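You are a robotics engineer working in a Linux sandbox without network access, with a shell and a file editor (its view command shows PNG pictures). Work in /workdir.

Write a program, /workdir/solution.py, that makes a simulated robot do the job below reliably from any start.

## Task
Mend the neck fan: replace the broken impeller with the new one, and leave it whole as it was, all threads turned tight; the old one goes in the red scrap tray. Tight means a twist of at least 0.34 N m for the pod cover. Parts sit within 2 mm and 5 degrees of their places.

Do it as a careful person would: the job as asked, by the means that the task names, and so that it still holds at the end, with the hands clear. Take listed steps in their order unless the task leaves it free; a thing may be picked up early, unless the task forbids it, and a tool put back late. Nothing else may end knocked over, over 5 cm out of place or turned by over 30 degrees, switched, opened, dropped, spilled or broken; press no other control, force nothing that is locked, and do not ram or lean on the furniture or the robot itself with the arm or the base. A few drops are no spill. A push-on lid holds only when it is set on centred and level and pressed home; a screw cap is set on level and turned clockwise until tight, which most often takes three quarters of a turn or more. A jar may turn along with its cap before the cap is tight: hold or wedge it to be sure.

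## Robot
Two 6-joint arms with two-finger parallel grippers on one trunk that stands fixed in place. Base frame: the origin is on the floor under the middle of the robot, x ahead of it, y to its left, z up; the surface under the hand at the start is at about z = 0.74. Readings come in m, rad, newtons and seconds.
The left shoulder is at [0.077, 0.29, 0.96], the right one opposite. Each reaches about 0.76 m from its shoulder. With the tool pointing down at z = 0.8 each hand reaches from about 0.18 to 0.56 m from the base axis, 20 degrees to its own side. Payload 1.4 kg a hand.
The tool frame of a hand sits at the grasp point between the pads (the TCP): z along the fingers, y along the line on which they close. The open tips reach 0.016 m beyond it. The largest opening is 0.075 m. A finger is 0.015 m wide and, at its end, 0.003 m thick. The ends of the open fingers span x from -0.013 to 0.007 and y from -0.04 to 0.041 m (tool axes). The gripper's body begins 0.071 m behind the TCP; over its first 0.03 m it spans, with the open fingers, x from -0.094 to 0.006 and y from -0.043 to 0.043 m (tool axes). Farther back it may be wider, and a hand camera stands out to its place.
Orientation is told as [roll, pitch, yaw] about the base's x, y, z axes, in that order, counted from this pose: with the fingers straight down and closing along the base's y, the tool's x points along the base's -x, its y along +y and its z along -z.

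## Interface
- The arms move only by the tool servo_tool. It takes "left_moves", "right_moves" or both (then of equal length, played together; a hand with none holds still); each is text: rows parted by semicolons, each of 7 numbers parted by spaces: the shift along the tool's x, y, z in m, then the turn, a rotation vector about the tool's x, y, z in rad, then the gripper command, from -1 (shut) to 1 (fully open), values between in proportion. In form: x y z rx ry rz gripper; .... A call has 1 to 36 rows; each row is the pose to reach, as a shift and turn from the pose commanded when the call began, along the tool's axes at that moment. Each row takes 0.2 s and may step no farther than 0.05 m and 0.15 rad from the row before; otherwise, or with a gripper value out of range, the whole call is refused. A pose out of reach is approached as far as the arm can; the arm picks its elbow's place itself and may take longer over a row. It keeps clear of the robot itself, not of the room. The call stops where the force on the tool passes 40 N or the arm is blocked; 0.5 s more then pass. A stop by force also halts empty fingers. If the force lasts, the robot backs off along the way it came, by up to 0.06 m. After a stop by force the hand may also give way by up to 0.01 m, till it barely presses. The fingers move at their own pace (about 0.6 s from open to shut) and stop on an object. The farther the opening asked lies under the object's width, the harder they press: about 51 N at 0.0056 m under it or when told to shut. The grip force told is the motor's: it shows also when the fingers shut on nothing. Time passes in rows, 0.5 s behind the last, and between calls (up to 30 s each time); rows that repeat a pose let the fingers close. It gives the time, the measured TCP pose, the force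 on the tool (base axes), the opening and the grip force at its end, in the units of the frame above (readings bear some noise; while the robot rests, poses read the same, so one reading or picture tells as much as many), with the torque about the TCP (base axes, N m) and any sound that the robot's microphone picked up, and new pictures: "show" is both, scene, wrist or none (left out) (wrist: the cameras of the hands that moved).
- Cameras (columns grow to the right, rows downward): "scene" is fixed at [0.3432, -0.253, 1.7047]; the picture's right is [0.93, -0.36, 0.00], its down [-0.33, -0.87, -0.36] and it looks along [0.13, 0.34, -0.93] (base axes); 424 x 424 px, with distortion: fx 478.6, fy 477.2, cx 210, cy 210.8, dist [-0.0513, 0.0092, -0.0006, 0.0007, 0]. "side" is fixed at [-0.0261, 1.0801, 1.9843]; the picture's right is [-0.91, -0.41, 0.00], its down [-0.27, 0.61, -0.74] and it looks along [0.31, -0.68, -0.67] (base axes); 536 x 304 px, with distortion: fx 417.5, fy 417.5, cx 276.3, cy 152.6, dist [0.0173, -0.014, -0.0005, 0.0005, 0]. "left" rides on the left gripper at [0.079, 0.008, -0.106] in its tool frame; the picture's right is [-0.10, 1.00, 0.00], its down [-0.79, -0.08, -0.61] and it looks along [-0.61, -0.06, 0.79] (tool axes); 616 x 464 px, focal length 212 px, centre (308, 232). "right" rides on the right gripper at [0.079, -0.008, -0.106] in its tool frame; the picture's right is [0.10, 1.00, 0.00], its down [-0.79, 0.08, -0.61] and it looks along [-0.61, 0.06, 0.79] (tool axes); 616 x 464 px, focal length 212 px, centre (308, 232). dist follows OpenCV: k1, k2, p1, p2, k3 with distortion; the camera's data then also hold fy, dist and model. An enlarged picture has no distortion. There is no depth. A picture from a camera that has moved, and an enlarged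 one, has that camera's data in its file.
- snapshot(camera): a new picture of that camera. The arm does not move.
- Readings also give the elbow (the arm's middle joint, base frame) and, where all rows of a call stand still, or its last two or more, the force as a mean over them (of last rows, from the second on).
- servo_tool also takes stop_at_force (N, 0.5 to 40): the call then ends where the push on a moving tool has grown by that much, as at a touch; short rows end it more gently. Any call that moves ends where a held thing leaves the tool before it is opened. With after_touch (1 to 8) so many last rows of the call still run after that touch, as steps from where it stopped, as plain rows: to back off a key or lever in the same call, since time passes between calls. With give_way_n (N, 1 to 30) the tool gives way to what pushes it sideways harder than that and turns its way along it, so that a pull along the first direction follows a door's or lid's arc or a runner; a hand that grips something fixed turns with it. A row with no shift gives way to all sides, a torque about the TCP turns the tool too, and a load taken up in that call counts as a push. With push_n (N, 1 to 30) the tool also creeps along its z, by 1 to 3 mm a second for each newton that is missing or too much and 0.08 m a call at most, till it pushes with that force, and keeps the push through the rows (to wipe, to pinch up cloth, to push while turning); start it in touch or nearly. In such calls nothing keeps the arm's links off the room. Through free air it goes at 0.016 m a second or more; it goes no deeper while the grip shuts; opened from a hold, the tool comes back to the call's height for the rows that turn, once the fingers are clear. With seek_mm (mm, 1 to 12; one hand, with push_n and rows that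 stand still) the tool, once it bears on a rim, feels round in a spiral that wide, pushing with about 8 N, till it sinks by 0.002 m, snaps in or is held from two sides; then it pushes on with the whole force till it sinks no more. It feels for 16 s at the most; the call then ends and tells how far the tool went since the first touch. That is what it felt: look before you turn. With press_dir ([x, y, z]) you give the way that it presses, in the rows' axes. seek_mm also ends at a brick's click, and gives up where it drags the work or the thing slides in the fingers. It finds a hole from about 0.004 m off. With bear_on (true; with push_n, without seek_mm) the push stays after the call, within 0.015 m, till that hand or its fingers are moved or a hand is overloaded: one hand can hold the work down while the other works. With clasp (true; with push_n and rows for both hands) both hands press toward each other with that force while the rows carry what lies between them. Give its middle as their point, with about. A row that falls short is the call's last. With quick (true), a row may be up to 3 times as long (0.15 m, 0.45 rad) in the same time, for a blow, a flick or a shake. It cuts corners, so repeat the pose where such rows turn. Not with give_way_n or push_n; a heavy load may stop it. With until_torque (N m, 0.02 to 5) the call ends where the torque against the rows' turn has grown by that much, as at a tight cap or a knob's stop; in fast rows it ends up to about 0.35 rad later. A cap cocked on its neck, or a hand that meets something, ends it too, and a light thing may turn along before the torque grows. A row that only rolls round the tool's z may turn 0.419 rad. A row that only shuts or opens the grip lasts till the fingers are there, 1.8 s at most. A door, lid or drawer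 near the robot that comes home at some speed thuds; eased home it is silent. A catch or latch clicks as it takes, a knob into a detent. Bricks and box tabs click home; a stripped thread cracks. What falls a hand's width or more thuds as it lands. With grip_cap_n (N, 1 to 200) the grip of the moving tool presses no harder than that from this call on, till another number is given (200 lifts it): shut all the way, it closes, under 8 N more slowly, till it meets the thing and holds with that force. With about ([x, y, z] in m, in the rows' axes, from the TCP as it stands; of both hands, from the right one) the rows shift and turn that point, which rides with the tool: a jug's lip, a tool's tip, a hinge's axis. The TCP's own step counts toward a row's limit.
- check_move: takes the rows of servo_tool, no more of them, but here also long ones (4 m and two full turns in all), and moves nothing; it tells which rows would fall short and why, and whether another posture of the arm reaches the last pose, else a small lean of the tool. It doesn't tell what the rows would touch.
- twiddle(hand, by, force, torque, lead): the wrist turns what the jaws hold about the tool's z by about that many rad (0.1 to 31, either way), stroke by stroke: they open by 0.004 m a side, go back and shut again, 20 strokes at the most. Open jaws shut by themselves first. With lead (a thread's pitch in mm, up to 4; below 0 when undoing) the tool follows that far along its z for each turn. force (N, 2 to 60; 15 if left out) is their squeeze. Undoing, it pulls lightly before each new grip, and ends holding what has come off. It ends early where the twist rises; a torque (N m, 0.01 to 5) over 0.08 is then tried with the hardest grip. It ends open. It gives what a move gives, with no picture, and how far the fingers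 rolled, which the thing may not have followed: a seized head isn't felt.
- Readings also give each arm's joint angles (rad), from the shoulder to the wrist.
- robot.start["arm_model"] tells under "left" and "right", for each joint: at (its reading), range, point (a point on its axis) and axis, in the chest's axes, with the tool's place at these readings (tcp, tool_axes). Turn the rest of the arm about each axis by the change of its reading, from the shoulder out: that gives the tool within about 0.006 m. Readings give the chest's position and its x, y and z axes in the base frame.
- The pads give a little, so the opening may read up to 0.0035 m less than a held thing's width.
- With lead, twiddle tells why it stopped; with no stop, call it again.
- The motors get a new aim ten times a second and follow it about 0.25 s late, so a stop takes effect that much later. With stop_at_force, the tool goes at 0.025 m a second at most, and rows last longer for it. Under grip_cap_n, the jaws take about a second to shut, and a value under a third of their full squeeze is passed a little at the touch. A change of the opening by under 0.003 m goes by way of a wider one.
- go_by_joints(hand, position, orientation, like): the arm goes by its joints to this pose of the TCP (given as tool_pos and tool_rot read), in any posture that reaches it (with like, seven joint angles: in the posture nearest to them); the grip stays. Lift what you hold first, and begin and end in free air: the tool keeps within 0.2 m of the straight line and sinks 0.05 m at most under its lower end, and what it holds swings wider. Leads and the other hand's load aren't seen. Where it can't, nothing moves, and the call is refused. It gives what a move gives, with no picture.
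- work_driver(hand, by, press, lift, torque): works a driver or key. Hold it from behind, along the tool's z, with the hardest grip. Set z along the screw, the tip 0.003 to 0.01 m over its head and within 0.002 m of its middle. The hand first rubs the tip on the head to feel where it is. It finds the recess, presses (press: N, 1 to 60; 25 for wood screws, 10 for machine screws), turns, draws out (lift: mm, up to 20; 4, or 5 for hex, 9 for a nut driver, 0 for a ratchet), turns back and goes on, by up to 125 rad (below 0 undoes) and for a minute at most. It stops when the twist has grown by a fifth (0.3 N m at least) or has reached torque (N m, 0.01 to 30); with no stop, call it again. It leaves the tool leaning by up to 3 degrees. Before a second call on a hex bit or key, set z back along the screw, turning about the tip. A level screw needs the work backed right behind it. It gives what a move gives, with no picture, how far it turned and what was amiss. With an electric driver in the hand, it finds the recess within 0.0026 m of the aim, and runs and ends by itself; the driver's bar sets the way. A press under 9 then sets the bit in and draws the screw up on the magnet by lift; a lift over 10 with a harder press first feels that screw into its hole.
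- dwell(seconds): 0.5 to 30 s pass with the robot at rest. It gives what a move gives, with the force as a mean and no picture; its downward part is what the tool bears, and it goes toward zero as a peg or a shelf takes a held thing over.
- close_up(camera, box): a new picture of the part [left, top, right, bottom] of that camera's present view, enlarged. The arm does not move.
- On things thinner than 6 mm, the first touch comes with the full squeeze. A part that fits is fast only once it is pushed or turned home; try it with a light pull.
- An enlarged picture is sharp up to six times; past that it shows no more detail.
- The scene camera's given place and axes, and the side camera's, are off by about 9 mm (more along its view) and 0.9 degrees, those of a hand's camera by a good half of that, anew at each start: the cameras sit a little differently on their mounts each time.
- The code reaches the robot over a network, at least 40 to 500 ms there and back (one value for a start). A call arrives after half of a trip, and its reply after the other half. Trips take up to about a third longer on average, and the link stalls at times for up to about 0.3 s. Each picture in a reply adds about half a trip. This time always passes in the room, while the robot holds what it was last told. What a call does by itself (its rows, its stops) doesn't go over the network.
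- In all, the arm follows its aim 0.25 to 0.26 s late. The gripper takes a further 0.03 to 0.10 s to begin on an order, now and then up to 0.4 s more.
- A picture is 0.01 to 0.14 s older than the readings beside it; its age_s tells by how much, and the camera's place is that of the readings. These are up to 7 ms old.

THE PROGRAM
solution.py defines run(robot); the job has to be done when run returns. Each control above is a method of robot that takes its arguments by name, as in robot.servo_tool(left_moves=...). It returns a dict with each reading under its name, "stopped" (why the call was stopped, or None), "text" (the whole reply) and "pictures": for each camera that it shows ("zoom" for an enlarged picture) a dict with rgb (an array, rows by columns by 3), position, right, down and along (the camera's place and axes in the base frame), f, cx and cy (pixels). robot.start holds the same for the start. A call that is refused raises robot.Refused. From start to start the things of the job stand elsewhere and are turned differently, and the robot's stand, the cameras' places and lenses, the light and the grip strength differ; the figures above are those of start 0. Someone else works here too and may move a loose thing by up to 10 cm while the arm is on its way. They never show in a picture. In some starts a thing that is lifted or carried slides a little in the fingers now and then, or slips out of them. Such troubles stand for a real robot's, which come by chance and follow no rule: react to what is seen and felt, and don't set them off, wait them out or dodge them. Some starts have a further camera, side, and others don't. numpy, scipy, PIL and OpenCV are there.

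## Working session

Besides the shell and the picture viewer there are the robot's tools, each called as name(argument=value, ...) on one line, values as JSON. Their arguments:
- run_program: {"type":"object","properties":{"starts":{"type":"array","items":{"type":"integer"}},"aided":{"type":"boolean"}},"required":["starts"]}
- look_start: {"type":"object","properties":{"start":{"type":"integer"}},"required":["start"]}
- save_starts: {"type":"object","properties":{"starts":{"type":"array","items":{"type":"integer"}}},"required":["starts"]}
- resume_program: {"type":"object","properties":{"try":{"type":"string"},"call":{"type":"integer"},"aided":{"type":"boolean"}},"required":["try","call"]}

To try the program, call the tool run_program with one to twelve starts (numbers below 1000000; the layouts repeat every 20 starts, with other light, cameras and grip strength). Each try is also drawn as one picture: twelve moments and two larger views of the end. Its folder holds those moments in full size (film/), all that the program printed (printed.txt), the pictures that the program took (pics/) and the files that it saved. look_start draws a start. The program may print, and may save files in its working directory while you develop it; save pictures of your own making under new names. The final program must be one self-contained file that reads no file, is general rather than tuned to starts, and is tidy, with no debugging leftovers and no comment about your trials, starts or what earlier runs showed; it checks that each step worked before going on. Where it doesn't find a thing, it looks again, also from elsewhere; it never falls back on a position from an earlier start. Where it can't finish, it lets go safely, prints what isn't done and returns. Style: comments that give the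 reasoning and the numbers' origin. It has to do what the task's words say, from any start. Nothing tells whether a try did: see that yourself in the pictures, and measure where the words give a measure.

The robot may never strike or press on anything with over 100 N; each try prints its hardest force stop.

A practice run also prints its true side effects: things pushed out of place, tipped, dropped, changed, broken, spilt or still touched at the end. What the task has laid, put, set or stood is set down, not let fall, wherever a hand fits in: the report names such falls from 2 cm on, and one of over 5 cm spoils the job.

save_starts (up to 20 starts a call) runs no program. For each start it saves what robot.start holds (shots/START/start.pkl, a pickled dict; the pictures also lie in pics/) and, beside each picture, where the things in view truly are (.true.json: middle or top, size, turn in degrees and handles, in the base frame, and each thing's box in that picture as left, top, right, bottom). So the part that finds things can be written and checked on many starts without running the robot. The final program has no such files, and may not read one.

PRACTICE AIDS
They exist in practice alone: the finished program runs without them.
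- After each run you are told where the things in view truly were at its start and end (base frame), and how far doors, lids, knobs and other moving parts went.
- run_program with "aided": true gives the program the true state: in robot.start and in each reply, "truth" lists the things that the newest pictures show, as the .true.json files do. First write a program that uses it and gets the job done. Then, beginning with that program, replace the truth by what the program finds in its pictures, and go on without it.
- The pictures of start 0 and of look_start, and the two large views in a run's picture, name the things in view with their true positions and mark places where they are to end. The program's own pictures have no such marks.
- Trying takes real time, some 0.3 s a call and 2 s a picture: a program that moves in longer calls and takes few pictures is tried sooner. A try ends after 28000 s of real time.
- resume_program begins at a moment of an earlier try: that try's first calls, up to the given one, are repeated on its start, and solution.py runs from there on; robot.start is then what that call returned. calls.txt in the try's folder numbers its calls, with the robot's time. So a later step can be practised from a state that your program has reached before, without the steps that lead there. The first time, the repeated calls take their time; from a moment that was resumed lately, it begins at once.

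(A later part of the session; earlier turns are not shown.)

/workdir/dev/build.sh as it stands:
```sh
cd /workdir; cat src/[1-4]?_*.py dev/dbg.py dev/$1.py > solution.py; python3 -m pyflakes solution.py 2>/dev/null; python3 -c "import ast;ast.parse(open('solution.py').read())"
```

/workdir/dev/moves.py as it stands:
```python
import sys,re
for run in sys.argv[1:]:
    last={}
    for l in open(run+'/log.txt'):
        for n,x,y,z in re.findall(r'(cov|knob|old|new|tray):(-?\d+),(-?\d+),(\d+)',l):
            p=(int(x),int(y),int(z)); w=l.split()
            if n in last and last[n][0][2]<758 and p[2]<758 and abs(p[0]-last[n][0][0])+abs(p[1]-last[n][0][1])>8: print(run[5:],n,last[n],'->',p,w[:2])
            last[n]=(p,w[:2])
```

```bash
cd /workdir && cat runs/048_start1019/printed.txt; grep -c . runs/048_start1019/calls.txt; grep -n "def grip" -A48 solution.py | sed -n 1,120p
```

```text
Mishap: the knob could not be gripped
266
1252:    def grip(self, part, arm, yaw, lean):
1253-        """Lowers the open fingers round a part and shuts them. False: it is not there."""
1254-        def wanted():
1255-            return raised(part.tool(part.place, yaw, lean), above) if self.measure(arm, part) else None
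1256-
1257-        above, leeway = part.depth + 4 * MM, np.array([2.2, 2.2, 1.4 if part is self.knob else 2.2]) * MM
1258-        arm.grip = 2 * part.opening / OPENING - 1
1259-        self.use(arm).travel(raised(part.tool(part.place, yaw, lean), above + 0.012), TRAVEL)
1260-        goal = wanted()
1261-        for _ in range(4):
1262-            if goal is not None:
1263-                goal = self.hover(arm, goal, wanted, 0.8 * MM if part is self.knob else 1.2 * MM)
1264-            if goal is None:
1265-                return False
1266-            self.sink(arm, goal, above)
1267-            seen = wanted()
1268-            miss = np.inf if seen is None else np.abs((raised(arm.tool, above) - seen)[:3, 3] / leeway).max()
1269-            if miss < 1 and self.close_on(arm, part, yaw):
1270-                return True
1271-            arm.go(goal, 5 * MM)
1272-        raise Trouble("the %s could not be gripped" % part.name)
1273-
1274-    def holding(self, arm, place, yaw):
1275-        """The tool pose that stands the held part upright at this place."""
1276-        return upright(*place, yaw) @ inv(arm.grasp)
1277-
1278-    def carry(self, arm, place, yaw):
1279-        """Carries the held part slowly and just clear of what is on the way, so that a slip is a short fall."""
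1280-        heights = ndimage.maximum_filter(self.relief(arm.held), 2 * int((arm.held.radius + 0.02) / CELL) + 1)
1281-        start, goal = arm.tool @ arm.grasp, upright(*place, yaw)
1282-        way = [start] + line(start, goal, 0.015)
1283-        floors = np.maximum(heights[cells_at(np.array(way)[:, :3, 3])], TRAY_RIM) + 7 * MM
1284-        floors = np.maximum(ndimage.maximum_filter1d(floors, 3), min(start[2, 3], place[2]))
1285-        way = [raised(stand, floor - stand[2, 3]) for stand, floor in zip(way, floors)]
1286-        way = line(start, way[0], 0.01) + way + [way[-1]] + line(way[-1], goal, 0.01)
1287-        arm.move([stand @ inv(arm.grasp) for stand in way])
1288-        if norm(gap(arm.tool @ arm.grasp, goal)[3:]) > 8 * MM:
1289-            raise Trouble("the %s is held up on its way" % arm.held.name)
1290-
1291-    def look_under(self, arm, place):
1292-        """Carries the held part over a place, and takes a wide view of what lies there."""
1293-        self.carry(arm, np.r_[place[:2], TRAY_RIM + 0.012], arm.heading(place))
1294-        view = arm.look()
1295-        view.hide(arm.held.solid(arm.tool @ arm.grasp))
1296-        return view
1297-
1298-    def set_down(self, arm, place):
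1299-        """Stands the held part, which is over this place, on the level ground there and takes the hand away."""
1300-        part, yaw = arm.held, arm.heading(place)
--
1347:        def grip_for(arms, place, top, leans):
1348-            for arm, (lean, last), yaw in product(arms, np.array(leans) * DEG, (top, top + np.pi)):
1349-                lifts_top = (last > lean) == (yaw == top)
1350-                if (lifts_top or last == lean) and room_for(arm, fallen.tool(place, yaw, lean), place):
1351-                    return arm, yaw, lean, last
1352-            return None
1353-
1354-        knob, fallen, heights = self.knob, self.fallen, ndimage.maximum_filter(self.relief(self.knob), 5)
1355-        swings, level = [(-32, 42), (42, -32), (-24, 42), (34, -32)], [(lean, lean) for lean in (10, 20, 0, 30)]
1356-        arms = sorted(self.arms, key=lambda arm: norm(arm.foot - fallen.place[:2]))
1357-        arm, yaw, lean, _ = grip_for(arms, fallen.place, fallen.yaw, level) or self.out_of_reach(fallen)
1358-        self.use(arm).travel(raised(fallen.tool(fallen.place, yaw, lean), 0.02), TRAVEL)
1359-        if not self.knob_lies_at(arm, upright(*fallen.place, fallen.yaw)):
1360-            return
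1361-        arm, yaw, lean, last = grip_for(arms, fallen.place, fallen.yaw, swings + level) or self.out_of_reach(fallen)
1362-        if not self.grip(fallen, arm, yaw, lean):
1363-            return
1364-        in_hand = inv(arm.tool) @ upright(*fallen.place, fallen.yaw) @ LYING
1365-        turns = sorted(np.arange(-100, 101, 20) * DEG, key=abs)
1366-        for x, y, turned in product((0, -0.04, -0.08, -0.12), (0, -0.04, 0.04), turns):
1367-            spot = np.r_[fallen.place[:2] + (x, y), BENCH]
1368-            tool = hand_at(*spot, yaw + turned, last)
1369-            tool = raised(tool, BENCH + 3 * MM - knob.solid(tool @ in_hand)[:, 2].min())
1370-            if (heights[norm(GRID - spot[:2], axis=2) < 0.02].max() == BENCH and room_for(arm, tool, spot)
1371-                    and (last != lean or grip_for([arm], spot, fallen.yaw + turned, swings))):
1372-                arm.travel(tool, FAN_TOP + 0.03)
1373-                arm.press(3, rows=7)
1374-                knob.place = np.r_[(arm.tool @ in_hand)[:2, 3], BENCH]
1375-                arm.open(fallen.opening)
1376-                arm.go(raised(arm.tool, 0.025), 5 * MM)
1377-                return
1378-        raise Trouble("there is no room to stand the knob up")
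1379-
1380-    def aim_at_pod(self, arm, yaw, height, tolerance):
1381-        """Centres the held part over the pod, with its underside at this height in the pod's axes."""
1382-        def wanted():
1383-            self.see_pod(arm)
1384-            return self.holding(arm, self.pod + height * UP, yaw)
1385-
1386-        part = arm.held
1387-        self.carry(arm, self.pod + 0.038 * UP, yaw)  # so high, the camera sees it clear of the impeller's blades
1388-        if not self.look_at_hand(arm):
1389-            raise Trouble("the %s has turned in the fingers" % part.name)
1390-        depth = part.height - apply(inv(arm.grasp), TIP)[2]
1391-        if not 0.5 * part.depth < depth < part.depth + (1.8 * MM if part is self.knob else 4 * MM):
1392-            raise Trouble("the %s has slid in the fingers" % part.name)
1393-        return self.hover(arm, wanted(), wanted, tolerance)
1394-
1395-    def onto_shaft(self, arm):
```

```bash
cd /workdir && cat > solution.py <<'EOF'
import numpy as np
from scipy.spatial.transform import Rotation as R

def show(tag, r):
    cover = [t for t in r.get("truth", []) if "cover" in str(t.get("name", t))]
    for h in ("left", "right"):
        print(tag, h, np.round(r[h + "_tool_pos"], 4), np.round(np.degrees(r[h + "_tool_rot"]), 1), "M", r[h + "_moment"], "w", r[h + "_grip_width"], r[h + "_grasp_force"])
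    print("   ", [{k: v for k, v in c.items() if k != "box"} for c in cover])

def run(robot):
    r = robot.start
    show("start", r)
    hand = "left" if r["left_grasp_force"] > 5 else "right"
    rot = R.from_euler("xyz", r[hand + "_tool_rot"]).as_matrix() @ np.diag([-1., 1, -1])
    v = rot.T @ np.array([0, 0, -np.radians(1.0)])
    row = "0 0 0 %f %f %f -1" % tuple(v)
    for k in range(3):
        r = robot.servo_tool(**{hand + "_moves": row + ";" + row}, show="both")
        show("step %d" % k, r)
EOF
```

```text
(no output)
```

resume_program(try="048_start1013", call=228, aided=true)

```text
start 1013: the simulator could not run this start; take another
```

```bash
cd /workdir && ls runs | tail -5
```

```text
048_start1017
048_start1018
048_start1019
048_start1020
048_start1021
```

resume_program(try="runs/048_start1013", call=229)

```text
start 1013: the program ran to its end; ended at 322 s after 3 calls; force stops 0; side effects: none; picture: runs/050_start1013/film.png
truly, at the start (base frame, m): new impeller middle [0.314, 0.105, 0.752], turned -8.0 degrees; pod cover middle [0.455, 0.123, 0.78], turned -90.0 degrees; broken impeller middle [0.455, 0.123, 0.768], turned -90.0 degrees; red scrap tray top [0.533, -0.038, 0.744], turned -121.0 degrees; pink fan box middle [0.385, -0.226, 0.778], turned -91.0 degrees; neck fan body middle [0.522, 0.185, 0.769], turned -90.0 degrees; purple fan box middle [0.385, -0.312, 0.778], turned -90.0 degrees; red scrap tray middle [0.533, -0.038, 0.755], turned -121.0 degrees; white lead box middle [0.398, -0.391, 0.76], turned -89.0 degrees; scent pad middle [0.503, 0.505, 0.745], turned -90.0 degrees; yellow key middle [0.363, 0.575, 0.745], turned -90.0 degrees; shipping label middle [0.568, -0.34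, 0.815], turned -90.0 degrees; blue cell middle [0.453, 0.573, 0.754], turned -90.0 degrees; scent cap middle [0.568, 0.505, 0.745], turned -90.0 degrees
truly, at the end (base frame, m): new impeller middle [0.455, 0.123, 0.768], turned 5.0 degrees; pod cover middle [0.456, 0.123, 0.78], turned 40.0 degrees; broken impeller middle [0.531, -0.04, 0.756], turned -101.0 degrees; red scrap tray top [0.534, -0.038, 0.744], turned -121.0 degrees; neck fan body middle [0.523, 0.184, 0.769], turned -91.0 degrees; red scrap tray middle [0.534, -0.038, 0.755], turned -121.0 degrees; purple fan box middle [0.385, -0.312, 0.778], turned -90.0 degrees; white lead box middle [0.398, -0.391, 0.76], turned -89.0 degrees; pink fan box middle [0.385, -0.226, 0.778], turned -91.0 degrees; fan carton left bottom flap middle [0.35, -0.55, 0.749], turned to 0.0 degrees (shut 90.0, open 0.0); fan carton front bottom flap middle [0.347, -0.57, 0.742], turned to 0.0 degrees (shut 90.0, open 0.0); shipping label middle [0.568, -0.34, 0.815], turned -90.0 degrees; fan carton left wall middle [0.448, -0.55, 0.749], turned to 2.0 degrees (shut 90.0, open 0.0); leaflet middle [0.782, 0.081, 0.873], turned -85.0 degrees; fan carton middle [0.448, -0.57, 0.742], turned -90.0 degrees; label feeder middle [0.594, -0.34, 0.777], turned -90.0 degrees
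truly, parts that move: fan carton left bottom flap turns from 90 (shut) to 0 (open) degrees: 0 at the start, 0 to 0 on the way, 0 at the end; fan carton front bottom flap turns from 90 (shut) to 0 (open) degrees: 0 at the start, 0 to 0 on the way, 0 at the end; fan carton left wall turns from 90 (shut) to 0 (open) degrees: 2 at the start, 2 to 2 on the way, 2 at the end; fan carton left top flap turns from 90 (shut) to 0 (open) degrees: 0 at the start, 0 to 0 on the way, 0 at the end
start left [0.4503 0.122  0.7932] [ -2.5 -18.3  -6.9] M [0.05, -0.01, 0.04] w 0.075 0.0
start right [ 0.292  -0.3678  0.9651] [ -2.8 -14.2   3. ] M [-0.05, 0.0, -0.01] w 0.0751 0.0
    []
step 0 left [0.4503 0.122  0.7931] [ -2.5 -18.3  -6.9] M [0.03, 0.0, 0.05] w 0.075 0.0
step 0 right [ 0.2917 -0.3672  0.9647] [ -2.6 -14.2   2.1] M [0.02, -0.02, 0.04] w 0.0442 0.0
    []
step 1 left [0.4503 0.122  0.7931] [ -2.5 -18.3  -6.9] M [0.06, 0.01, 0.04] w 0.075 0.1
step 1 right [ 0.2913 -0.3677  0.9642] [ -2.5 -14.2   1.1] M [-0.01, -0.04, -0.05] w 0.0008 0.1
    []
step 2 left [0.4503 0.122  0.7931] [ -2.5 -18.3  -6.9] M [0.04, 0.03, 0.04] w 0.075 0.0
step 2 right [ 0.2913 -0.367   0.9641] [ -2.4 -14.2   0.4] M [0.01, -0.03, 0.06] w 0.0008 0.1
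    []
```

resume_program(try="runs/048_start1013", call=228)

```text
start 1013: the program ran to its end; ended at 320 s after 3 calls; force stops 0; side effects: nf cover is still touched; picture: runs/051_start1013/film.png
truly, at the start (base frame, m): new impeller middle [0.314, 0.105, 0.752], turned -8.0 degrees; pod cover middle [0.455, 0.123, 0.78], turned -90.0 degrees; broken impeller middle [0.455, 0.123, 0.768], turned -90.0 degrees; red scrap tray top [0.533, -0.038, 0.744], turned -121.0 degrees; pink fan box middle [0.385, -0.226, 0.778], turned -91.0 degrees; neck fan body middle [0.522, 0.185, 0.769], turned -90.0 degrees; purple fan box middle [0.385, -0.312, 0.778], turned -90.0 degrees; red scrap tray middle [0.533, -0.038, 0.755], turned -121.0 degrees; white lead box middle [0.398, -0.391, 0.76], turned -89.0 degrees; scent pad middle [0.503, 0.505, 0.745], turned -90.0 degrees; yellow key middle [0.363, 0.575, 0.745], turned -90.0 degrees; shipping label middle [0.568, -0.34, 0.815], turned -90.0 degrees; blue cell middle [0.453, 0.573, 0.754], turned -90.0 degrees; scent cap middle [0.568, 0.505, 0.745], turned -90.0 degrees
truly, at the end (base frame, m): new impeller middle [0.455, 0.123, 0.768], turned 5.0 degrees; retaining knob middle [0.455, 0.123, 0.778], turned -86.0 degrees; pod cover middle [0.455, 0.123, 0.78], turned 37.0 degrees; broken impeller middle [0.531, -0.04, 0.756], turned -101.0 degrees; red scrap tray top [0.534, -0.038, 0.744], turned -121.0 degrees; neck fan body middle [0.523, 0.184, 0.769], turned -91.0 degrees; red scrap tray middle [0.534, -0.038, 0.755], turned -121.0 degrees; purple fan box middle [0.385, -0.312, 0.778], turned -90.0 degrees; white lead box middle [0.398, -0.391, 0.76], turned -89.0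 degrees; pink fan box middle [0.385, -0.226, 0.778], turned -91.0 degrees; fan carton left bottom flap middle [0.35, -0.55, 0.749], turned to 0.0 degrees (shut 90.0, open 0.0); fan carton front bottom flap middle [0.347, -0.57, 0.742], turned to 0.0 degrees (shut 90.0, open 0.0); shipping label middle [0.568, -0.34, 0.815], turned -90.0 degrees; fan carton left wall middle [0.448, -0.55, 0.749], turned to 2.0 degrees (shut 90.0, open 0.0); leaflet middle [0.782, 0.081, 0.873], turned -85.0 degrees; fan carton middle [0.448, -0.57, 0.742], turned -90.0 degrees
truly, parts that move: fan carton left bottom flap turns from 90 (shut) to 0 (open) degrees: 0 at the start, 0 to 0 on the way, 0 at the end; fan carton front bottom flap turns from 90 (shut) to 0 (open) degrees: 0 at the start, 0 to 0 on the way, 0 at the end; fan carton left wall turns from 90 (shut) to 0 (open) degrees: 2 at the start, 2 to 2 on the way, 2 at the end; fan carton left top flap turns from 90 (shut) to 0 (open) degrees: 0 at the start, 0 to 0 on the way, 0 at the end
start left [0.4491 0.1221 0.7929] [ -2.6 -18.1  -4.9] M [-0.04, -0.19, 0.39] w 0.0584 35.9
start right [ 0.2918 -0.3679  0.9653] [ -2.8 -14.2   3. ] M [-0.03, -0.03, -0.02] w 0.0751 0.2
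    []
step 0 left [0.4491 0.1218 0.7931] [ -2.6 -17.9  -5.5] M [-0.19, -0.26, 0.39] w 0.0584 36.2
step 0 right [ 0.2918 -0.3679  0.9653] [ -2.8 -14.2   3. ] M [0.0, 0.0, -0.03] w 0.0751 0.1
    []
step 1 left [0.4492 0.1225 0.7929] [ -2.6 -17.9  -6.7] M [0.01, -0.18, 0.41] w 0.0584 36.3
step 1 right [ 0.2918 -0.3679  0.9653] [ -2.8 -14.2   3. ] M [0.03, 0.01, -0.01] w 0.0751 0.1
    []
step 2 left [0.449  0.1224 0.793 ] [ -2.6 -18.   -7.8] M [0.08, -0.07, 0.42] w 0.0584 36.2
step 2 right [ 0.2918 -0.3679  0.9653] [ -2.8 -14.2   3. ] M [0.0, 0.0, -0.03] w 0.0751 0.1
    []
```

```bash
cd /workdir && grep -n "def twist" -B2 -A8 src/30_arm.py; grep -n "twist" src/30_arm.py; sed -n '/^class Arm/,/def meets_trunk/p' src/30_arm.py | head -150
```

```text
62:        self.twist = reply[self.side + "_moment"][2]
class Arm:
    """One arm, moved in true poses.

    The readings are off by degrees. Nearly all of that is a fixed offset in each joint, so the true
    tool pose is taken as  shift(base) . chain(readings + offsets) . nudge(tool),  and these fifteen
    numbers are fitted to every pose at which the hand's camera has seen the fan's board."""

    PRIOR = np.r_[np.array([2, 1.5, 1.5, 2.5, 2.5, 3.5]) * DEG, 0.02, 0.02, 0.003, [0.4 * DEG] * 3, [0.8 * MM] * 3]

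    def __init__(self, robot, side):
        self.robot, self.side = robot, side
        model = robot.start["arm_model"][side]
        self.zero = np.array(model["at"])[JOINTS]
        self.limits = np.array(model["range"])[JOINTS]
        self.pivots = np.array(model["point"])[JOINTS]
        self.axes = np.array(model["axis"])[JOINTS]
        self.axes /= norm(self.axes, axis=1)[:, None]
        self.chest = pose(np.array(robot.start["chest axes"]).T, robot.start["chest position"])
        left, _, right = np.linalg.svd(np.array(model["tool_axes"]).T)
        self.home = pose(left @ right, model["tcp"])
        self.foot = apply(self.chest, self.pivots[0])[:2]
        self.forget()
        self.sounds = ""  # what was heard since the fingers last shut
        self.take(robot.start)
        self.command = self.read
        self.trust = 1
        self.grip = 1.0
        self.mount = inv(self.read) @ View(robot.start["pictures"][side]).camera
        self.white = None
        self.parked = False
        self.held, self.grasp = None, None  # the part in the fingers, and its pose in the tool's axes

    def forget(self):
        self.errors, self.doubt, self.sightings = np.zeros(15), np.diag(self.PRIOR ** 2), []

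    def take(self, reply):
        rotation = Rotation.from_euler("xyz", reply[self.side + "_tool_rot"]).as_matrix() @ FINGERS_DOWN
        self.read = pose(rotation, reply[self.side + "_tool_pos"])
        # The pose is told more finely than the joint angles are, so the angles are solved from it.
        self.joints = self.solve(self.read, np.array(reply[self.side + "_joint angles"])[JOINTS])[0]
        self.width = reply[self.side + "_grip_width"]
        self.force = np.array(reply[self.side + "_contact_force"])
        self.twist = reply[self.side + "_moment"][2]
        self.stopped = reply.get("stopped")
        self.sounds += " ".join(row for row in reply.get("text", "").splitlines() if row.startswith("heard"))

    def chain(self, joints):
        """The tool's pose, and how each joint nudges it (6 x 6, in the tool's axes)."""
        link, axes, pivots = self.chest, [], []
        for axis, pivot, angle in zip(self.axes, self.pivots, joints - self.zero):
            axes.append(link[:3, :3] @ axis)
            pivots.append(apply(link, pivot))
            rotation = turn(axis * angle)
            link = link @ pose(rotation, pivot - rotation @ pivot)
        tool = link @ self.home
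        axes = np.array(axes)
        levers = np.cross(axes, tool[:3, 3] - np.array(pivots))
        return tool, np.c_[axes @ tool[:3, :3], levers @ tool[:3, :3]].T

    def solve(self, goal, seed):
        """Joint angles for a tool pose, and whether they reach it."""
        joints, scale = np.array(seed, float), np.array([0.2, 0.2, 0.2, 1, 1, 1])
        for _ in range(25):
            tool, slope = self.chain(joints)
            miss, slope = gap(tool, goal) * scale, slope * scale[:, None]
            if norm(miss) < 1e-5:
                return joints, True
            step = np.linalg.solve(slope.T @ slope + 1e-6 * np.eye(6), slope.T @ miss)
            joints = np.clip(joints + step * min(1, 0.5 / np.abs(step).max()), *self.limits.T)
        return joints, False

    def true_pose(self, joints, errors=None):
        """The true tool pose at these readings, and its slope with the fifteen errors."""
        errors = self.errors if errors is None else errors
        tool, slope = self.chain(joints + errors[:6])
        by_base = np.r_[np.zeros((3, 3)), tool[:3, :3].T]
        return shift(*errors[6:9]) @ tool @ nudge(errors[9:]), np.c_[slope, by_base, np.eye(6)]

    def readings_for(self, goal, seed):
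        """The joint readings at which the tool truly has this pose, and whether there are any."""
        goal = shift(*-self.errors[6:9]) @ goal @ inv(nudge(self.errors[9:]))
        joints, reached = self.solve(goal, seed + self.errors[:6])
        return joints - self.errors[:6], reached

    @property
    def tool(self):
        return self.true_pose(self.joints)[0]

    @staticmethod
    def scatter(slope):
        """Covariance of the tool's pose that the fifteen errors do not explain."""
        return PLAY ** 2 * slope[:, :6] @ slope[:, :6].T + spread(*[0.1 * DEG] * 3, *[0.3 * MM] * 3)

    def expect(self):
        tool, slope = self.true_pose(self.joints)
        return tool, slope @ self.doubt @ slope.T + self.scatter(slope)

    def learn(self, tool, information):
        """Fits the errors anew, with this sighting of the tool's true pose among the last forty."""
        self.sightings = self.sightings[-39:] + [(self.joints, tool, inv(information + 1e-3 * np.eye(6)))]
        for _ in range(3):
            total = np.diag(self.PRIOR ** -2.0)
            pull = -total @ self.errors
            for joints, seen, covariance in self.sightings:
                tool, slope = self.true_pose(joints)
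                miss, weight = gap(tool, seen), inv(covariance + self.scatter(slope))
                if len(self.sightings) > 3:
                    weight = weight / (1 + miss @ weight @ miss / 40)
                total, pull = total + slope.T @ weight @ slope, pull + slope.T @ weight @ miss
            self.doubt = inv(total)
            self.errors = self.errors + self.doubt @ pull

    def heading(self, place):
        """The yaw at which the fingers point straight away from the arm's foot."""
        return float(np.arctan2(place[1] - self.foot[1], place[0] - self.foot[0]))

    def reaches(self, *tools):
        """Whether the arm reaches these poses with 15 mm to spare, short of its joints' stops and of the trunk."""
        for tool in tools:
            heading = self.heading(tool[:3, 3])
            farther = shift(15 * MM * np.cos(heading), 15 * MM * np.sin(heading), 0) @ tool
            joints, reached = self.readings_for(farther, self.zero)
            if not reached or (np.abs(joints[:, None] - self.limits).min(1)[3:] < 5 * DEG).any():
                return False
        return not any(self.meets_trunk(tool) for tool in tools)

    def meets_trunk(self, tool):
```

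```bash
cd /workdir && grep -n "def put_cover_on" -A34 src/40_job.py; for s in 160 161 163 171; do echo == $s; grep -i "twist\|tw " runs/047_start$s/printed.txt | tail -24 | cut -c1-150; done
```

```text
782:    def put_cover_on(self):
783-        cover = self.cover
784-        if cover.fitted:
785-            arm, _, lean = self.choose(cover) or self.out_of_reach(cover)
786-            first, last = self.swing(arm, lean)
787-            if not self.grip(cover, arm, last, lean):
788-                raise Trouble("the cover is not level on the pod")
789-        else:
790-            arm, lean = self.fetch(cover, self.pod)
791-            first, last = self.swing(arm, lean)
792-            self.sink(arm, self.aim_at_pod(arm, last, NECK_TOP + 3.5 * MM, 0.7 * MM), 3.5 * MM)
793-            arm.press(3)
794-            note("on neck", ((arm.tool @ arm.grasp)[:3, 3] - self.pod) / MM, tilt_of(arm.tool @ arm.grasp) / DEG, arm=arm)
795-            cover.place, cover.fitted = self.pod, True
796-        yaw, turned, step = last, 0, 10 * DEG
797-        while arm.twist < TIGHT:
798-            if turned > 400 * DEG:  # it is tight after about 100
799-                raise Trouble("the cover does not tighten")
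800-            if yaw - step < first:
801-                self.regrip(arm, last - yaw, last, lean)
802-                yaw = last
803-            self.twist(arm, -step, PITCH, cover.place)
804-            yaw, turned = yaw - step, turned + step
805-            if arm.twist > 0.18:  # against the stop, each degree adds 0.15 N m
806-                step = 2 * DEG
807-            note("tw", round(turned / DEG), arm.twist)
808-        arm.open()
809-        arm.go(raised(arm.tool, 0.025), 5 * MM)
810-        place = self.locate(arm, cover, self.pod)
811-        note("cover seat", place is not None and (place - self.pod) / MM)
812-        if place is None or place[2] - self.pod[2] > 3.5 * MM:
813-            raise Trouble("the cover is not down on its seat")
814-
815-    @staticmethod
816-    def out_of_reach(part):
== 160
== 161
== 163
== 171
```

```bash
cd /workdir && cat dev/sum.sh; ls runs/047_start160; for s in 160 161 163 171; do echo == $s; grep -h " tw " runs/047_start$s/*.txt | tail -24 | cut -c1-100; done
```

```text
# usage: sum.sh runprefix : one line a run
for d in runs/$1*; do echo "$d: $(tail -1 $d/log.txt | cut -c1-40) | hover $(grep -c ' hover' $d/log.txt) onto $(grep -c ' onto' $d/log.txt) | tw $(grep ' tw ' $d/log.txt | tail -1 | cut -d' ' -f4-) | $(grep 'cover seat' $d/log.txt | tail -1 | cut -d' ' -f5-) | $(tr '\n' ';' < $d/printed.txt | cut -c1-300)"; done
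grep -H -e '^[0-9]* t[0-9]* !' runs/$1*/log.txt | grep -v -e 'heard: pop$' -e 'heard: snap$' | cut -c1-220
python3 dev/moves.py runs/$1*
c0.pkl
c1.pkl
c2.pkl
c3.pkl
c4.pkl
c5.pkl
c6.pkl
c7.pkl
calls.txt
d
film
film.png
log.txt
pics
printed.txt
solution.py
== 160
215 t315 tw 10 0.04
216 t316 tw 20 0.12
217 t317 tw 30 0.08
218 t318 tw 40 0.08
219 t319 tw 50 0.08
220 t320 tw 60 0.12
221 t322 tw 70 0.16
227 t330 tw 80 0.26
228 t331 tw 82 0.33
229 t332 tw 84 0.3
230 t333 tw 86 0.35
231 t334 tw 88 0.34
232 t335 tw 90 0.36
233 t336 tw 92 0.42
234 t337 tw 94 0.43
235 t338 tw 96 0.43
236 t338 tw 98 0.61
237 t340 tw 100 0.97
== 161
197 t336 tw 10 0.08
198 t337 tw 20 0.08
199 t339 tw 30 0.11
200 t340 tw 40 0.07
201 t341 tw 50 0.07
202 t343 tw 60 0.02
203 t344 tw 70 0.18
209 t355 tw 80 0.31
210 t356 tw 82 0.32
211 t358 tw 84 0.34
212 t359 tw 86 0.3
213 t360 tw 88 0.36
214 t361 tw 90 0.39
215 t362 tw 92 0.42
216 t364 tw 94 0.4
217 t365 tw 96 0.49
218 t366 tw 98 0.71
== 163
188 t309 tw 10 0.11
189 t311 tw 20 0.07
190 t312 tw 30 0.04
191 t313 tw 40 0.17
192 t314 tw 50 0.07
193 t316 tw 60 0.1
194 t317 tw 70 0.17
200 t326 tw 80 0.23
201 t327 tw 82 0.29
202 t328 tw 84 0.32
203 t329 tw 86 0.34
204 t330 tw 88 0.32
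205 t332 tw 90 0.39
206 t333 tw 92 0.43
207 t334 tw 94 0.35
208 t335 tw 96 0.4
209 t336 tw 98 0.66
== 171
208 t410 tw 10 0.11
209 t412 tw 20 0.08
210 t413 tw 30 0.09
211 t415 tw 40 0.04
212 t416 tw 50 0.12
213 t418 tw 60 0.08
214 t420 tw 70 0.15
220 t431 tw 80 0.21
221 t432 tw 82 0.32
222 t434 tw 84 0.35
223 t435 tw 86 0.33
224 t436 tw 88 0.36
225 t438 tw 90 0.41
226 t439 tw 92 0.43
227 t441 tw 94 0.43
228 t442 tw 96 0.41
229 t443 tw 98 0.64
```

```bash
cd /workdir && sh dev/build.sh r0 && wc -l solution.py && awk '{print $1,$2,$4}' runs/048_start1019/calls.txt | awk 'NR>1{d=$2-p} {p=$2; printf "%s:%s:%s(%.1f) ", $1,$2,substr($3,1,3),d} END{print ""}' | fold -w 220 | head -40; ls runs/048_start1019/pics | wc -l; ls runs/048_start1019/pics | grep png | tr '\n' ' ' | fold -w 220
```

```text
1771 solution.py
1:3.7:ser(0.0) 2:6.5:ser(2.8) 3:6.7:sna(0.2) 4:10.8:ser(4.1) 5:11.0:sna(0.2) 6:11.4:clo(0.4) 7:11.8:sna(0.4) 8:16.9:ser(5.1) 9:17.1:sna(0.2) 10:19.9:ser(2.8) 11:20.1:sna(0.2) 12:22.4:ser(2.3) 13:22.6:sna(0.2) 14:25.1:ser
(2.5) 15:25.4:sna(0.3) 16:25.8:che(0.4) 17:29.2:ser(3.4) 18:34.5:ser(5.3) 19:34.9:sna(0.4) 20:35.2:clo(0.3) 21:35.6:sna(0.4) 22:41.0:ser(5.4) 23:41.2:sna(0.2) 24:44.4:ser(3.2) 25:44.6:sna(0.2) 26:47.5:ser(2.9) 27:47.7:sn
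a(0.2) 28:53.1:ser(5.4) 29:56.6:ser(3.5) 30:56.9:sna(0.3) 31:57.2:clo(0.3) 32:60.5:ser(3.3) 33:60.8:sna(0.3) 34:63.4:ser(2.6) 35:63.6:sna(0.2) 36:65.4:clo(1.8) 37:69.5:ser(4.1) 38:69.7:clo(0.2) 39:71.7:ser(2.0) 40:71.9:c
lo(0.2) 41:73.8:ser(1.9) 42:74.0:clo(0.2) 43:76.5:ser(2.5) 44:76.8:clo(0.3) 45:79.1:ser(2.3) 46:82.5:ser(3.4) 47:83.8:ser(1.3) 48:87.2:ser(3.4) 49:87.4:clo(0.2) 50:88.7:ser(1.3) 51:90.8:ser(2.1) 52:93.0:ser(2.2) 53:94.3:
ser(1.3) 54:96.5:ser(2.2) 55:96.7:clo(0.2) 56:98.0:ser(1.3) 57:100.1:ser(2.1) 58:103.4:ser(3.3) 59:105.4:ser(2.0) 60:105.6:clo(0.2) 61:109.5:ser(3.9) 62:109.8:sna(0.3) 63:110.2:clo(0.4) 64:113.0:ser(2.8) 65:115.2:ser(2.2
) 66:116.5:ser(1.3) 67:118.6:ser(2.1) 68:123.1:ser(4.5) 69:128.7:ser(5.6) 70:128.9:clo(0.2) 71:131.1:ser(2.2) 72:131.3:clo(0.2) 73:133.4:ser(2.1) 74:133.6:clo(0.2) 75:135.8:ser(2.2) 76:136.0:clo(0.2) 77:138.1:ser(2.1) 78
:138.3:clo(0.2) 79:140.6:ser(2.3) 80:140.8:clo(0.2) 81:142.9:ser(2.1) 82:143.1:clo(0.2) 83:145.2:ser(2.1) 84:145.4:clo(0.2) 85:147.1:ser(1.7) 86:148.8:ser(1.7) 87:149.1:clo(0.3) 88:151.2:ser(2.1) 89:151.4:clo(0.2) 90:153
.5:ser(2.1) 91:153.8:clo(0.3) 92:155.4:ser(1.6) 93:157.2:ser(1.8) 94:157.4:clo(0.2) 95:159.5:ser(2.1) 96:159.8:clo(0.3) 97:161.9:ser(2.1) 98:162.1:clo(0.2) 99:164.2:ser(2.1) 100:164.4:clo(0.2) 101:166.1:ser(1.7) 102:167.
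8:ser(1.7) 103:168.1:clo(0.3) 104:170.2:ser(2.1) 105:170.4:clo(0.2) 106:172.4:ser(2.0) 107:172.7:clo(0.3) 108:174.7:ser(2.0) 109:174.9:clo(0.2) 110:176.6:ser(1.7) 111:177.9:ser(1.3) 112:183.8:ser(5.9) 113:189.4:ser(5.6) 
114:189.7:clo(0.3) 115:191.8:ser(2.1) 116:192.0:clo(0.2) 117:194.1:ser(2.1) 118:194.3:clo(0.2) 119:196.4:ser(2.1) 120:196.6:clo(0.2) 121:198.9:ser(2.3) 122:202.4:ser(3.5) 123:204.6:ser(2.2) 124:206.9:ser(2.3) 125:209.9:s
er(3.0) 126:211.4:ser(1.5) 127:215.4:ser(4.0) 128:216.5:ser(1.1) 129:217.6:ser(1.1) 130:218.7:ser(1.1) 131:221.8:ser(3.1) 132:222.0:sna(0.2) 133:222.4:clo(0.4) 134:225.4:ser(3.0) 135:227.6:ser(2.2) 136:228.9:ser(1.3) 137
:230.7:ser(1.8) 138:234.4:ser(3.7) 139:234.7:sna(0.3) 140:239.2:ser(4.5) 141:243.6:ser(4.4) 142:243.8:clo(0.2) 143:245.8:ser(2.0) 144:246.0:clo(0.2) 145:248.2:ser(2.2) 146:248.4:clo(0.2) 147:250.4:ser(2.0) 148:250.7:clo(
0.3) 149:253.5:ser(2.8) 150:256.3:ser(2.8) 151:260.0:ser(3.7) 152:260.3:sna(0.3) 153:260.8:clo(0.5) 154:263.8:ser(3.0) 155:265.9:ser(2.1) 156:267.3:ser(1.4) 157:269.0:ser(1.7) 158:270.3:ser(1.3) 159:273.9:ser(3.6) 160:27
4.2:sna(0.3) 161:277.9:ser(3.7) 162:278.2:clo(0.3) 163:280.3:ser(2.1) 164:280.5:clo(0.2) 165:282.4:ser(1.9) 166:282.7:clo(0.3) 167:284.8:ser(2.1) 168:285.0:clo(0.2) 169:287.8:ser(2.8) 170:289.6:ser(1.8) 171:294.5:ser(4.9
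) 172:294.7:clo(0.2) 173:295.4:clo(0.7) 174:297.9:ser(2.5) 175:298.1:clo(0.2) 176:300.4:ser(2.3) 177:300.7:clo(0.3) 178:303.0:ser(2.3) 179:303.2:clo(0.2) 180:305.6:ser(2.4) 181:305.9:clo(0.3) 182:308.1:ser(2.2) 183:308.3
:clo(0.2) 184:310.4:ser(2.1) 185:310.7:clo(0.3) 186:312.4:ser(1.7) 187:314.3:ser(1.9) 188:314.6:clo(0.3) 189:318.5:ser(3.9) 190:318.7:clo(0.2) 191:320.6:ser(1.9) 192:320.9:clo(0.3) 193:322.8:ser(1.9) 194:323.1:clo(0.3) 1
95:325.0:ser(1.9) 196:325.2:clo(0.2) 197:327.1:ser(1.9) 198:328.7:ser(1.6) 199:332.5:ser(3.8) 200:332.7:clo(0.2) 201:333.2:clo(0.5) 202:335.7:ser(2.5) 203:335.9:clo(0.2) 204:338.1:ser(2.2) 205:338.4:clo(0.3) 206:340.7:se
r(2.3) 207:340.9:clo(0.2) 208:342.9:ser(2.0) 209:343.1:clo(0.2) 210:345.6:ser(2.5) 211:346.9:ser(1.3) 212:348.9:ser(2.0) 213:350.2:ser(1.3) 214:350.4:clo(0.2) 215:354.7:ser(4.3) 216:354.9:clo(0.2) 217:356.8:ser(1.9) 218:
357.1:clo(0.3) 219:359.0:ser(1.9) 220:359.2:clo(0.2) 221:361.8:ser(2.6) 222:362.0:clo(0.2) 223:364.4:ser(2.4) 224:365.9:ser(1.5) 225:369.9:ser(4.0) 226:370.2:clo(0.3) 227:370.7:clo(0.5) 228:373.1:ser(2.4) 229:373.3:clo(0
.2) 230:375.6:ser(2.3) 231:375.8:clo(0.2) 232:377.6:ser(1.8) 233:379.4:ser(1.8) 234:380.8:ser(1.4) 235:382.1:ser(1.3) 236:383.4:ser(1.3) 237:384.7:ser(1.3) 238:386.1:ser(1.4) 239:387.4:ser(1.3) 240:388.7:ser(1.3) 241:389
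.9:ser(1.2) 242:391.0:ser(1.1) 243:392.1:ser(1.1) 244:393.3:ser(1.2) 245:394.4:ser(1.1) 246:397.7:ser(3.3) 247:398.0:clo(0.3) 248:399.7:ser(1.7) 249:401.8:ser(2.1) 250:403.0:ser(1.2) 251:404.1:ser(1.1) 252:405.2:ser(1.1)
 253:406.4:ser(1.2) 254:407.5:ser(1.1) 255:408.6:ser(1.1) 256:409.8:ser(1.2) 257:410.9:ser(1.1) 258:412.0:ser(1.1) 259:413.2:ser(1.2) 260:414.3:ser(1.1) 261:415.6:ser(1.3) 262:417.8:ser(2.2) 263:418.0:clo(0.2) 264:421.8:
ser(3.8) 265:422.0:sna(0.2) 266:426.6:ser(4.6) 
200
000_left.png 000_right.png 000_scene.png 000_side.png 004_scene.png 006_left.png 007_zoom.png 008_left.png 011_left.png 014_left.png 017_left.png 019_left.png 025_right.png 026_zoom.png 027_right.png 030_right.png 032_ri
ght.png 035_right.png 039_left.png 040_zoom.png 043_left.png 045_left.png 046_zoom.png 049_zoom.png 051_zoom.png 053_zoom.png 056_zoom.png 062_zoom.png 070_zoom.png 076_zoom.png 079_left.png 080_zoom.png 089_zoom.png 092
_zoom.png 094_zoom.png 096_zoom.png 098_zoom.png 101_zoom.png 103_zoom.png 105_zoom.png 109_zoom.png 111_zoom.png 113_zoom.png 117_zoom.png 119_zoom.png 121_zoom.png 124_zoom.png 127_zoom.png 129_zoom.png 131_zoom.png 13
4_zoom.png 140_zoom.png 142_zoom.png 144_zoom.png 146_zoom.png 160_right.png 161_zoom.png 168_right.png 172_zoom.png 174_zoom.png 176_zoom.png 178_zoom.png 183_left.png 184_zoom.png 192_left.png 194_zoom.png 196_zoom.png
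 198_zoom.png 200_zoom.png 205_zoom.png 206_zoom.png 208_zoom.png 210_zoom.png 212_zoom.png 215_zoom.png 217_zoom.png 219_zoom.png 222_zoom.png 224_zoom.png 226_zoom.png 229_zoom.png 231_zoom.png 235_zoom.png 236_zoom.pn
g 238_zoom.png 240_zoom.png 243_zoom.png 245_zoom.png 250_zoom.png 252_zoom.png 254_zoom.png 257_zoom.png 259_zoom.png 263_zoom.png 264_zoom.png 266_zoom.png 268_zoom.png 285_zoom.png 302_zoom.png 305_left.png 
```

run_program(starts=[1013,1019], aided=true)

```text
start 1013: the program ran to its end; ended at 328 s after 232 calls; force stops 0; side effects: none; picture: runs/052_start1013/film.png
truly, at the start (base frame, m): new impeller middle [0.314, 0.105, 0.752], turned -8.0 degrees; pod cover middle [0.455, 0.123, 0.78], turned -90.0 degrees; broken impeller middle [0.455, 0.123, 0.768], turned -90.0 degrees; red scrap tray top [0.533, -0.038, 0.744], turned -121.0 degrees; pink fan box middle [0.385, -0.226, 0.778], turned -91.0 degrees; neck fan body middle [0.522, 0.185, 0.769], turned -90.0 degrees; purple fan box middle [0.385, -0.312, 0.778], turned -90.0 degrees; red scrap tray middle [0.533, -0.038, 0.755], turned -121.0 degrees; white lead box middle [0.398, -0.391, 0.76], turned -89.0 degrees; scent pad middle [0.503, 0.505, 0.745], turned -90.0 degrees; yellow key middle [0.363, 0.575, 0.745], turned -90.0 degrees; shipping label middle [0.568, -0.34, 0.815], turned -90.0 degrees; blue cell middle [0.453, 0.573, 0.754], turned -90.0 degrees; scent cap middle [0.568, 0.505, 0.745], turned -90.0 degrees
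truly, at the end (base frame, m): new impeller middle [0.454, 0.123, 0.768], turned 4.0 degrees; retaining knob middle [0.454, 0.123, 0.778], turned -86.0 degrees; pod cover middle [0.454, 0.123, 0.78], turned 25.0 degrees; broken impeller middle [0.531, -0.04, 0.756], turned -101.0 degrees; red scrap tray top [0.533, -0.038, 0.744], turned -121.0 degrees; purple fan box middle [0.385, -0.312, 0.778], turned -90.0 degrees; white lead box middle [0.398, -0.391, 0.76], turned -89.0 degrees; pink fan box middle [0.385, -0.226, 0.778], turned -91.0 degrees; fan carton left bottom flap middle [0.35, -0.55, 0.749], turned to 0.0 degrees (shut 90.0, open 0.0); fan carton front bottom flap middle [0.347, -0.57, 0.742], turned to 0.0 degrees (shut 90.0, open 0.0); shipping label middle [0.568, -0.34, 0.815], turned -90.0 degrees; fan carton left wall middle [0.448, -0.55, 0.749], turned to 2.0 degrees (shut 90.0, open 0.0); scent pad middle [0.503, 0.505, 0.745], turned -90.0 degrees; fan carton middle [0.448, -0.57, 0.742], turned -90.0 degrees; label feeder middle [0.594, -0.34, 0.777], turned -90.0 degrees; neck fan body middle [0.522, 0.183, 0.769], turned -92.0 degrees
truly, parts that move: fan carton left bottom flap turns from 90 (shut) to 0 (open) degrees: 0 at the start, 0 to 0 on the way, 0 at the end; fan carton front bottom flap turns from 90 (shut) to 0 (open) degrees: 0 at the start, 0 to 0 on the way, 0 at the end; fan carton left wall turns from 90 (shut) to 0 (open) degrees: 2 at the start, 2 to 2 on the way, 2 at the end; fan carton left top flap turns from 90 (shut) to 0 (open) degrees: 0 at the start, 0 to 0 on the way, 0 at the end

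start 1019: the program ran to its end; ended at 433 s after 273 calls; force stops 0; side effects: none; picture: runs/052_start1019/film.png
truly, at the start (base frame, m): new impeller middle [0.355, 0.002, 0.752], turned -156.0 degrees; pod cover middle [0.455, 0.123, 0.78], turned -90.0 degrees; broken impeller middle [0.455, 0.123, 0.768], turned -90.0 degrees; red scrap tray top [0.488, -0.011, 0.744], turned -155.0 degrees; pink fan box middle [0.385, -0.226, 0.778], turned -91.0 degrees; neck fan body middle [0.522, 0.185, 0.769], turned -90.0 degrees; red scrap tray middle [0.488, -0.011, 0.755], turned -155.0 degrees; purple fan box middle [0.385, -0.312, 0.778], turned -90.0 degrees; scent pad middle [0.503, 0.505, 0.745], turned -90.0 degrees; yellow key middle [0.363, 0.575, 0.745], turned -90.0 degrees; blue cell middle [0.453, 0.573, 0.754], turned -90.0 degrees; scent cap middle [0.568, 0.505, 0.745], turned -90.0 degrees; white lead box middle [0.398, -0.391, 0.76], turned -89.0 degrees; white key middle [0.363, 0.63, 0.745], turned -90.0 degrees; small rotor middle [0.568, 0.59, 0.751], turned -90.0 degrees; shipping label middle [0.568, -0.34, 0.815], turned -90.0 degrees
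truly, at the end (base frame, m): new impeller middle [0.454, 0.123, 0.768], turned -142.0 degrees; retaining knob middle [0.454, 0.123, 0.778], turned -80.0 degrees; pod cover middle [0.454, 0.123, 0.78], turned 19.0 degrees; broken impeller middle [0.483, -0.009, 0.756], turned -100.0 degrees; red scrap tray top [0.488, -0.011, 0.744], turned -155.0 degrees; purple fan box middle [0.385, -0.312, 0.778], turned -90.0 degrees; white lead box middle [0.398, -0.391, 0.76], turned -89.0 degrees; pink fan box middle [0.385, -0.226, 0.778], turned -91.0 degrees; fan carton left bottom flap middle [0.351, -0.55, 0.749], turned to 0.0 degrees (shut 90.0, open 0.0); fan carton front bottom flap middle [0.347, -0.57, 0.742], turned to 0.0 degrees (shut 90.0, open 0.0); shipping label middle [0.568, -0.34, 0.815], turned -90.0 degrees; fan carton left wall middle [0.448, -0.55, 0.749], turned to 2.0 degrees (shut 90.0, open 0.0); blue cell middle [0.453, 0.573, 0.754], turned -90.0 degrees; scent pad middle [0.503, 0.505, 0.745], turned -90.0 degrees; fan carton middle [0.448, -0.57, 0.742], turned -90.0 degrees; neck fan body middle [0.522, 0.183, 0.769], turned -92.0 degrees
truly, parts that move: fan carton left bottom flap turns from 90 (shut) to 0 (open) degrees: 0 at the start, 0 to 0 on the way, 0 at the end; fan carton front bottom flap turns from 90 (shut) to 0 (open) degrees: 0 at the start, 0 to 0 on the way, 0 at the end; fan carton left wall turns from 90 (shut) to 0 (open) degrees: 2 at the start, 2 to 2 on the way, 2 at the end
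Mishap: the knob could not be gripped
```

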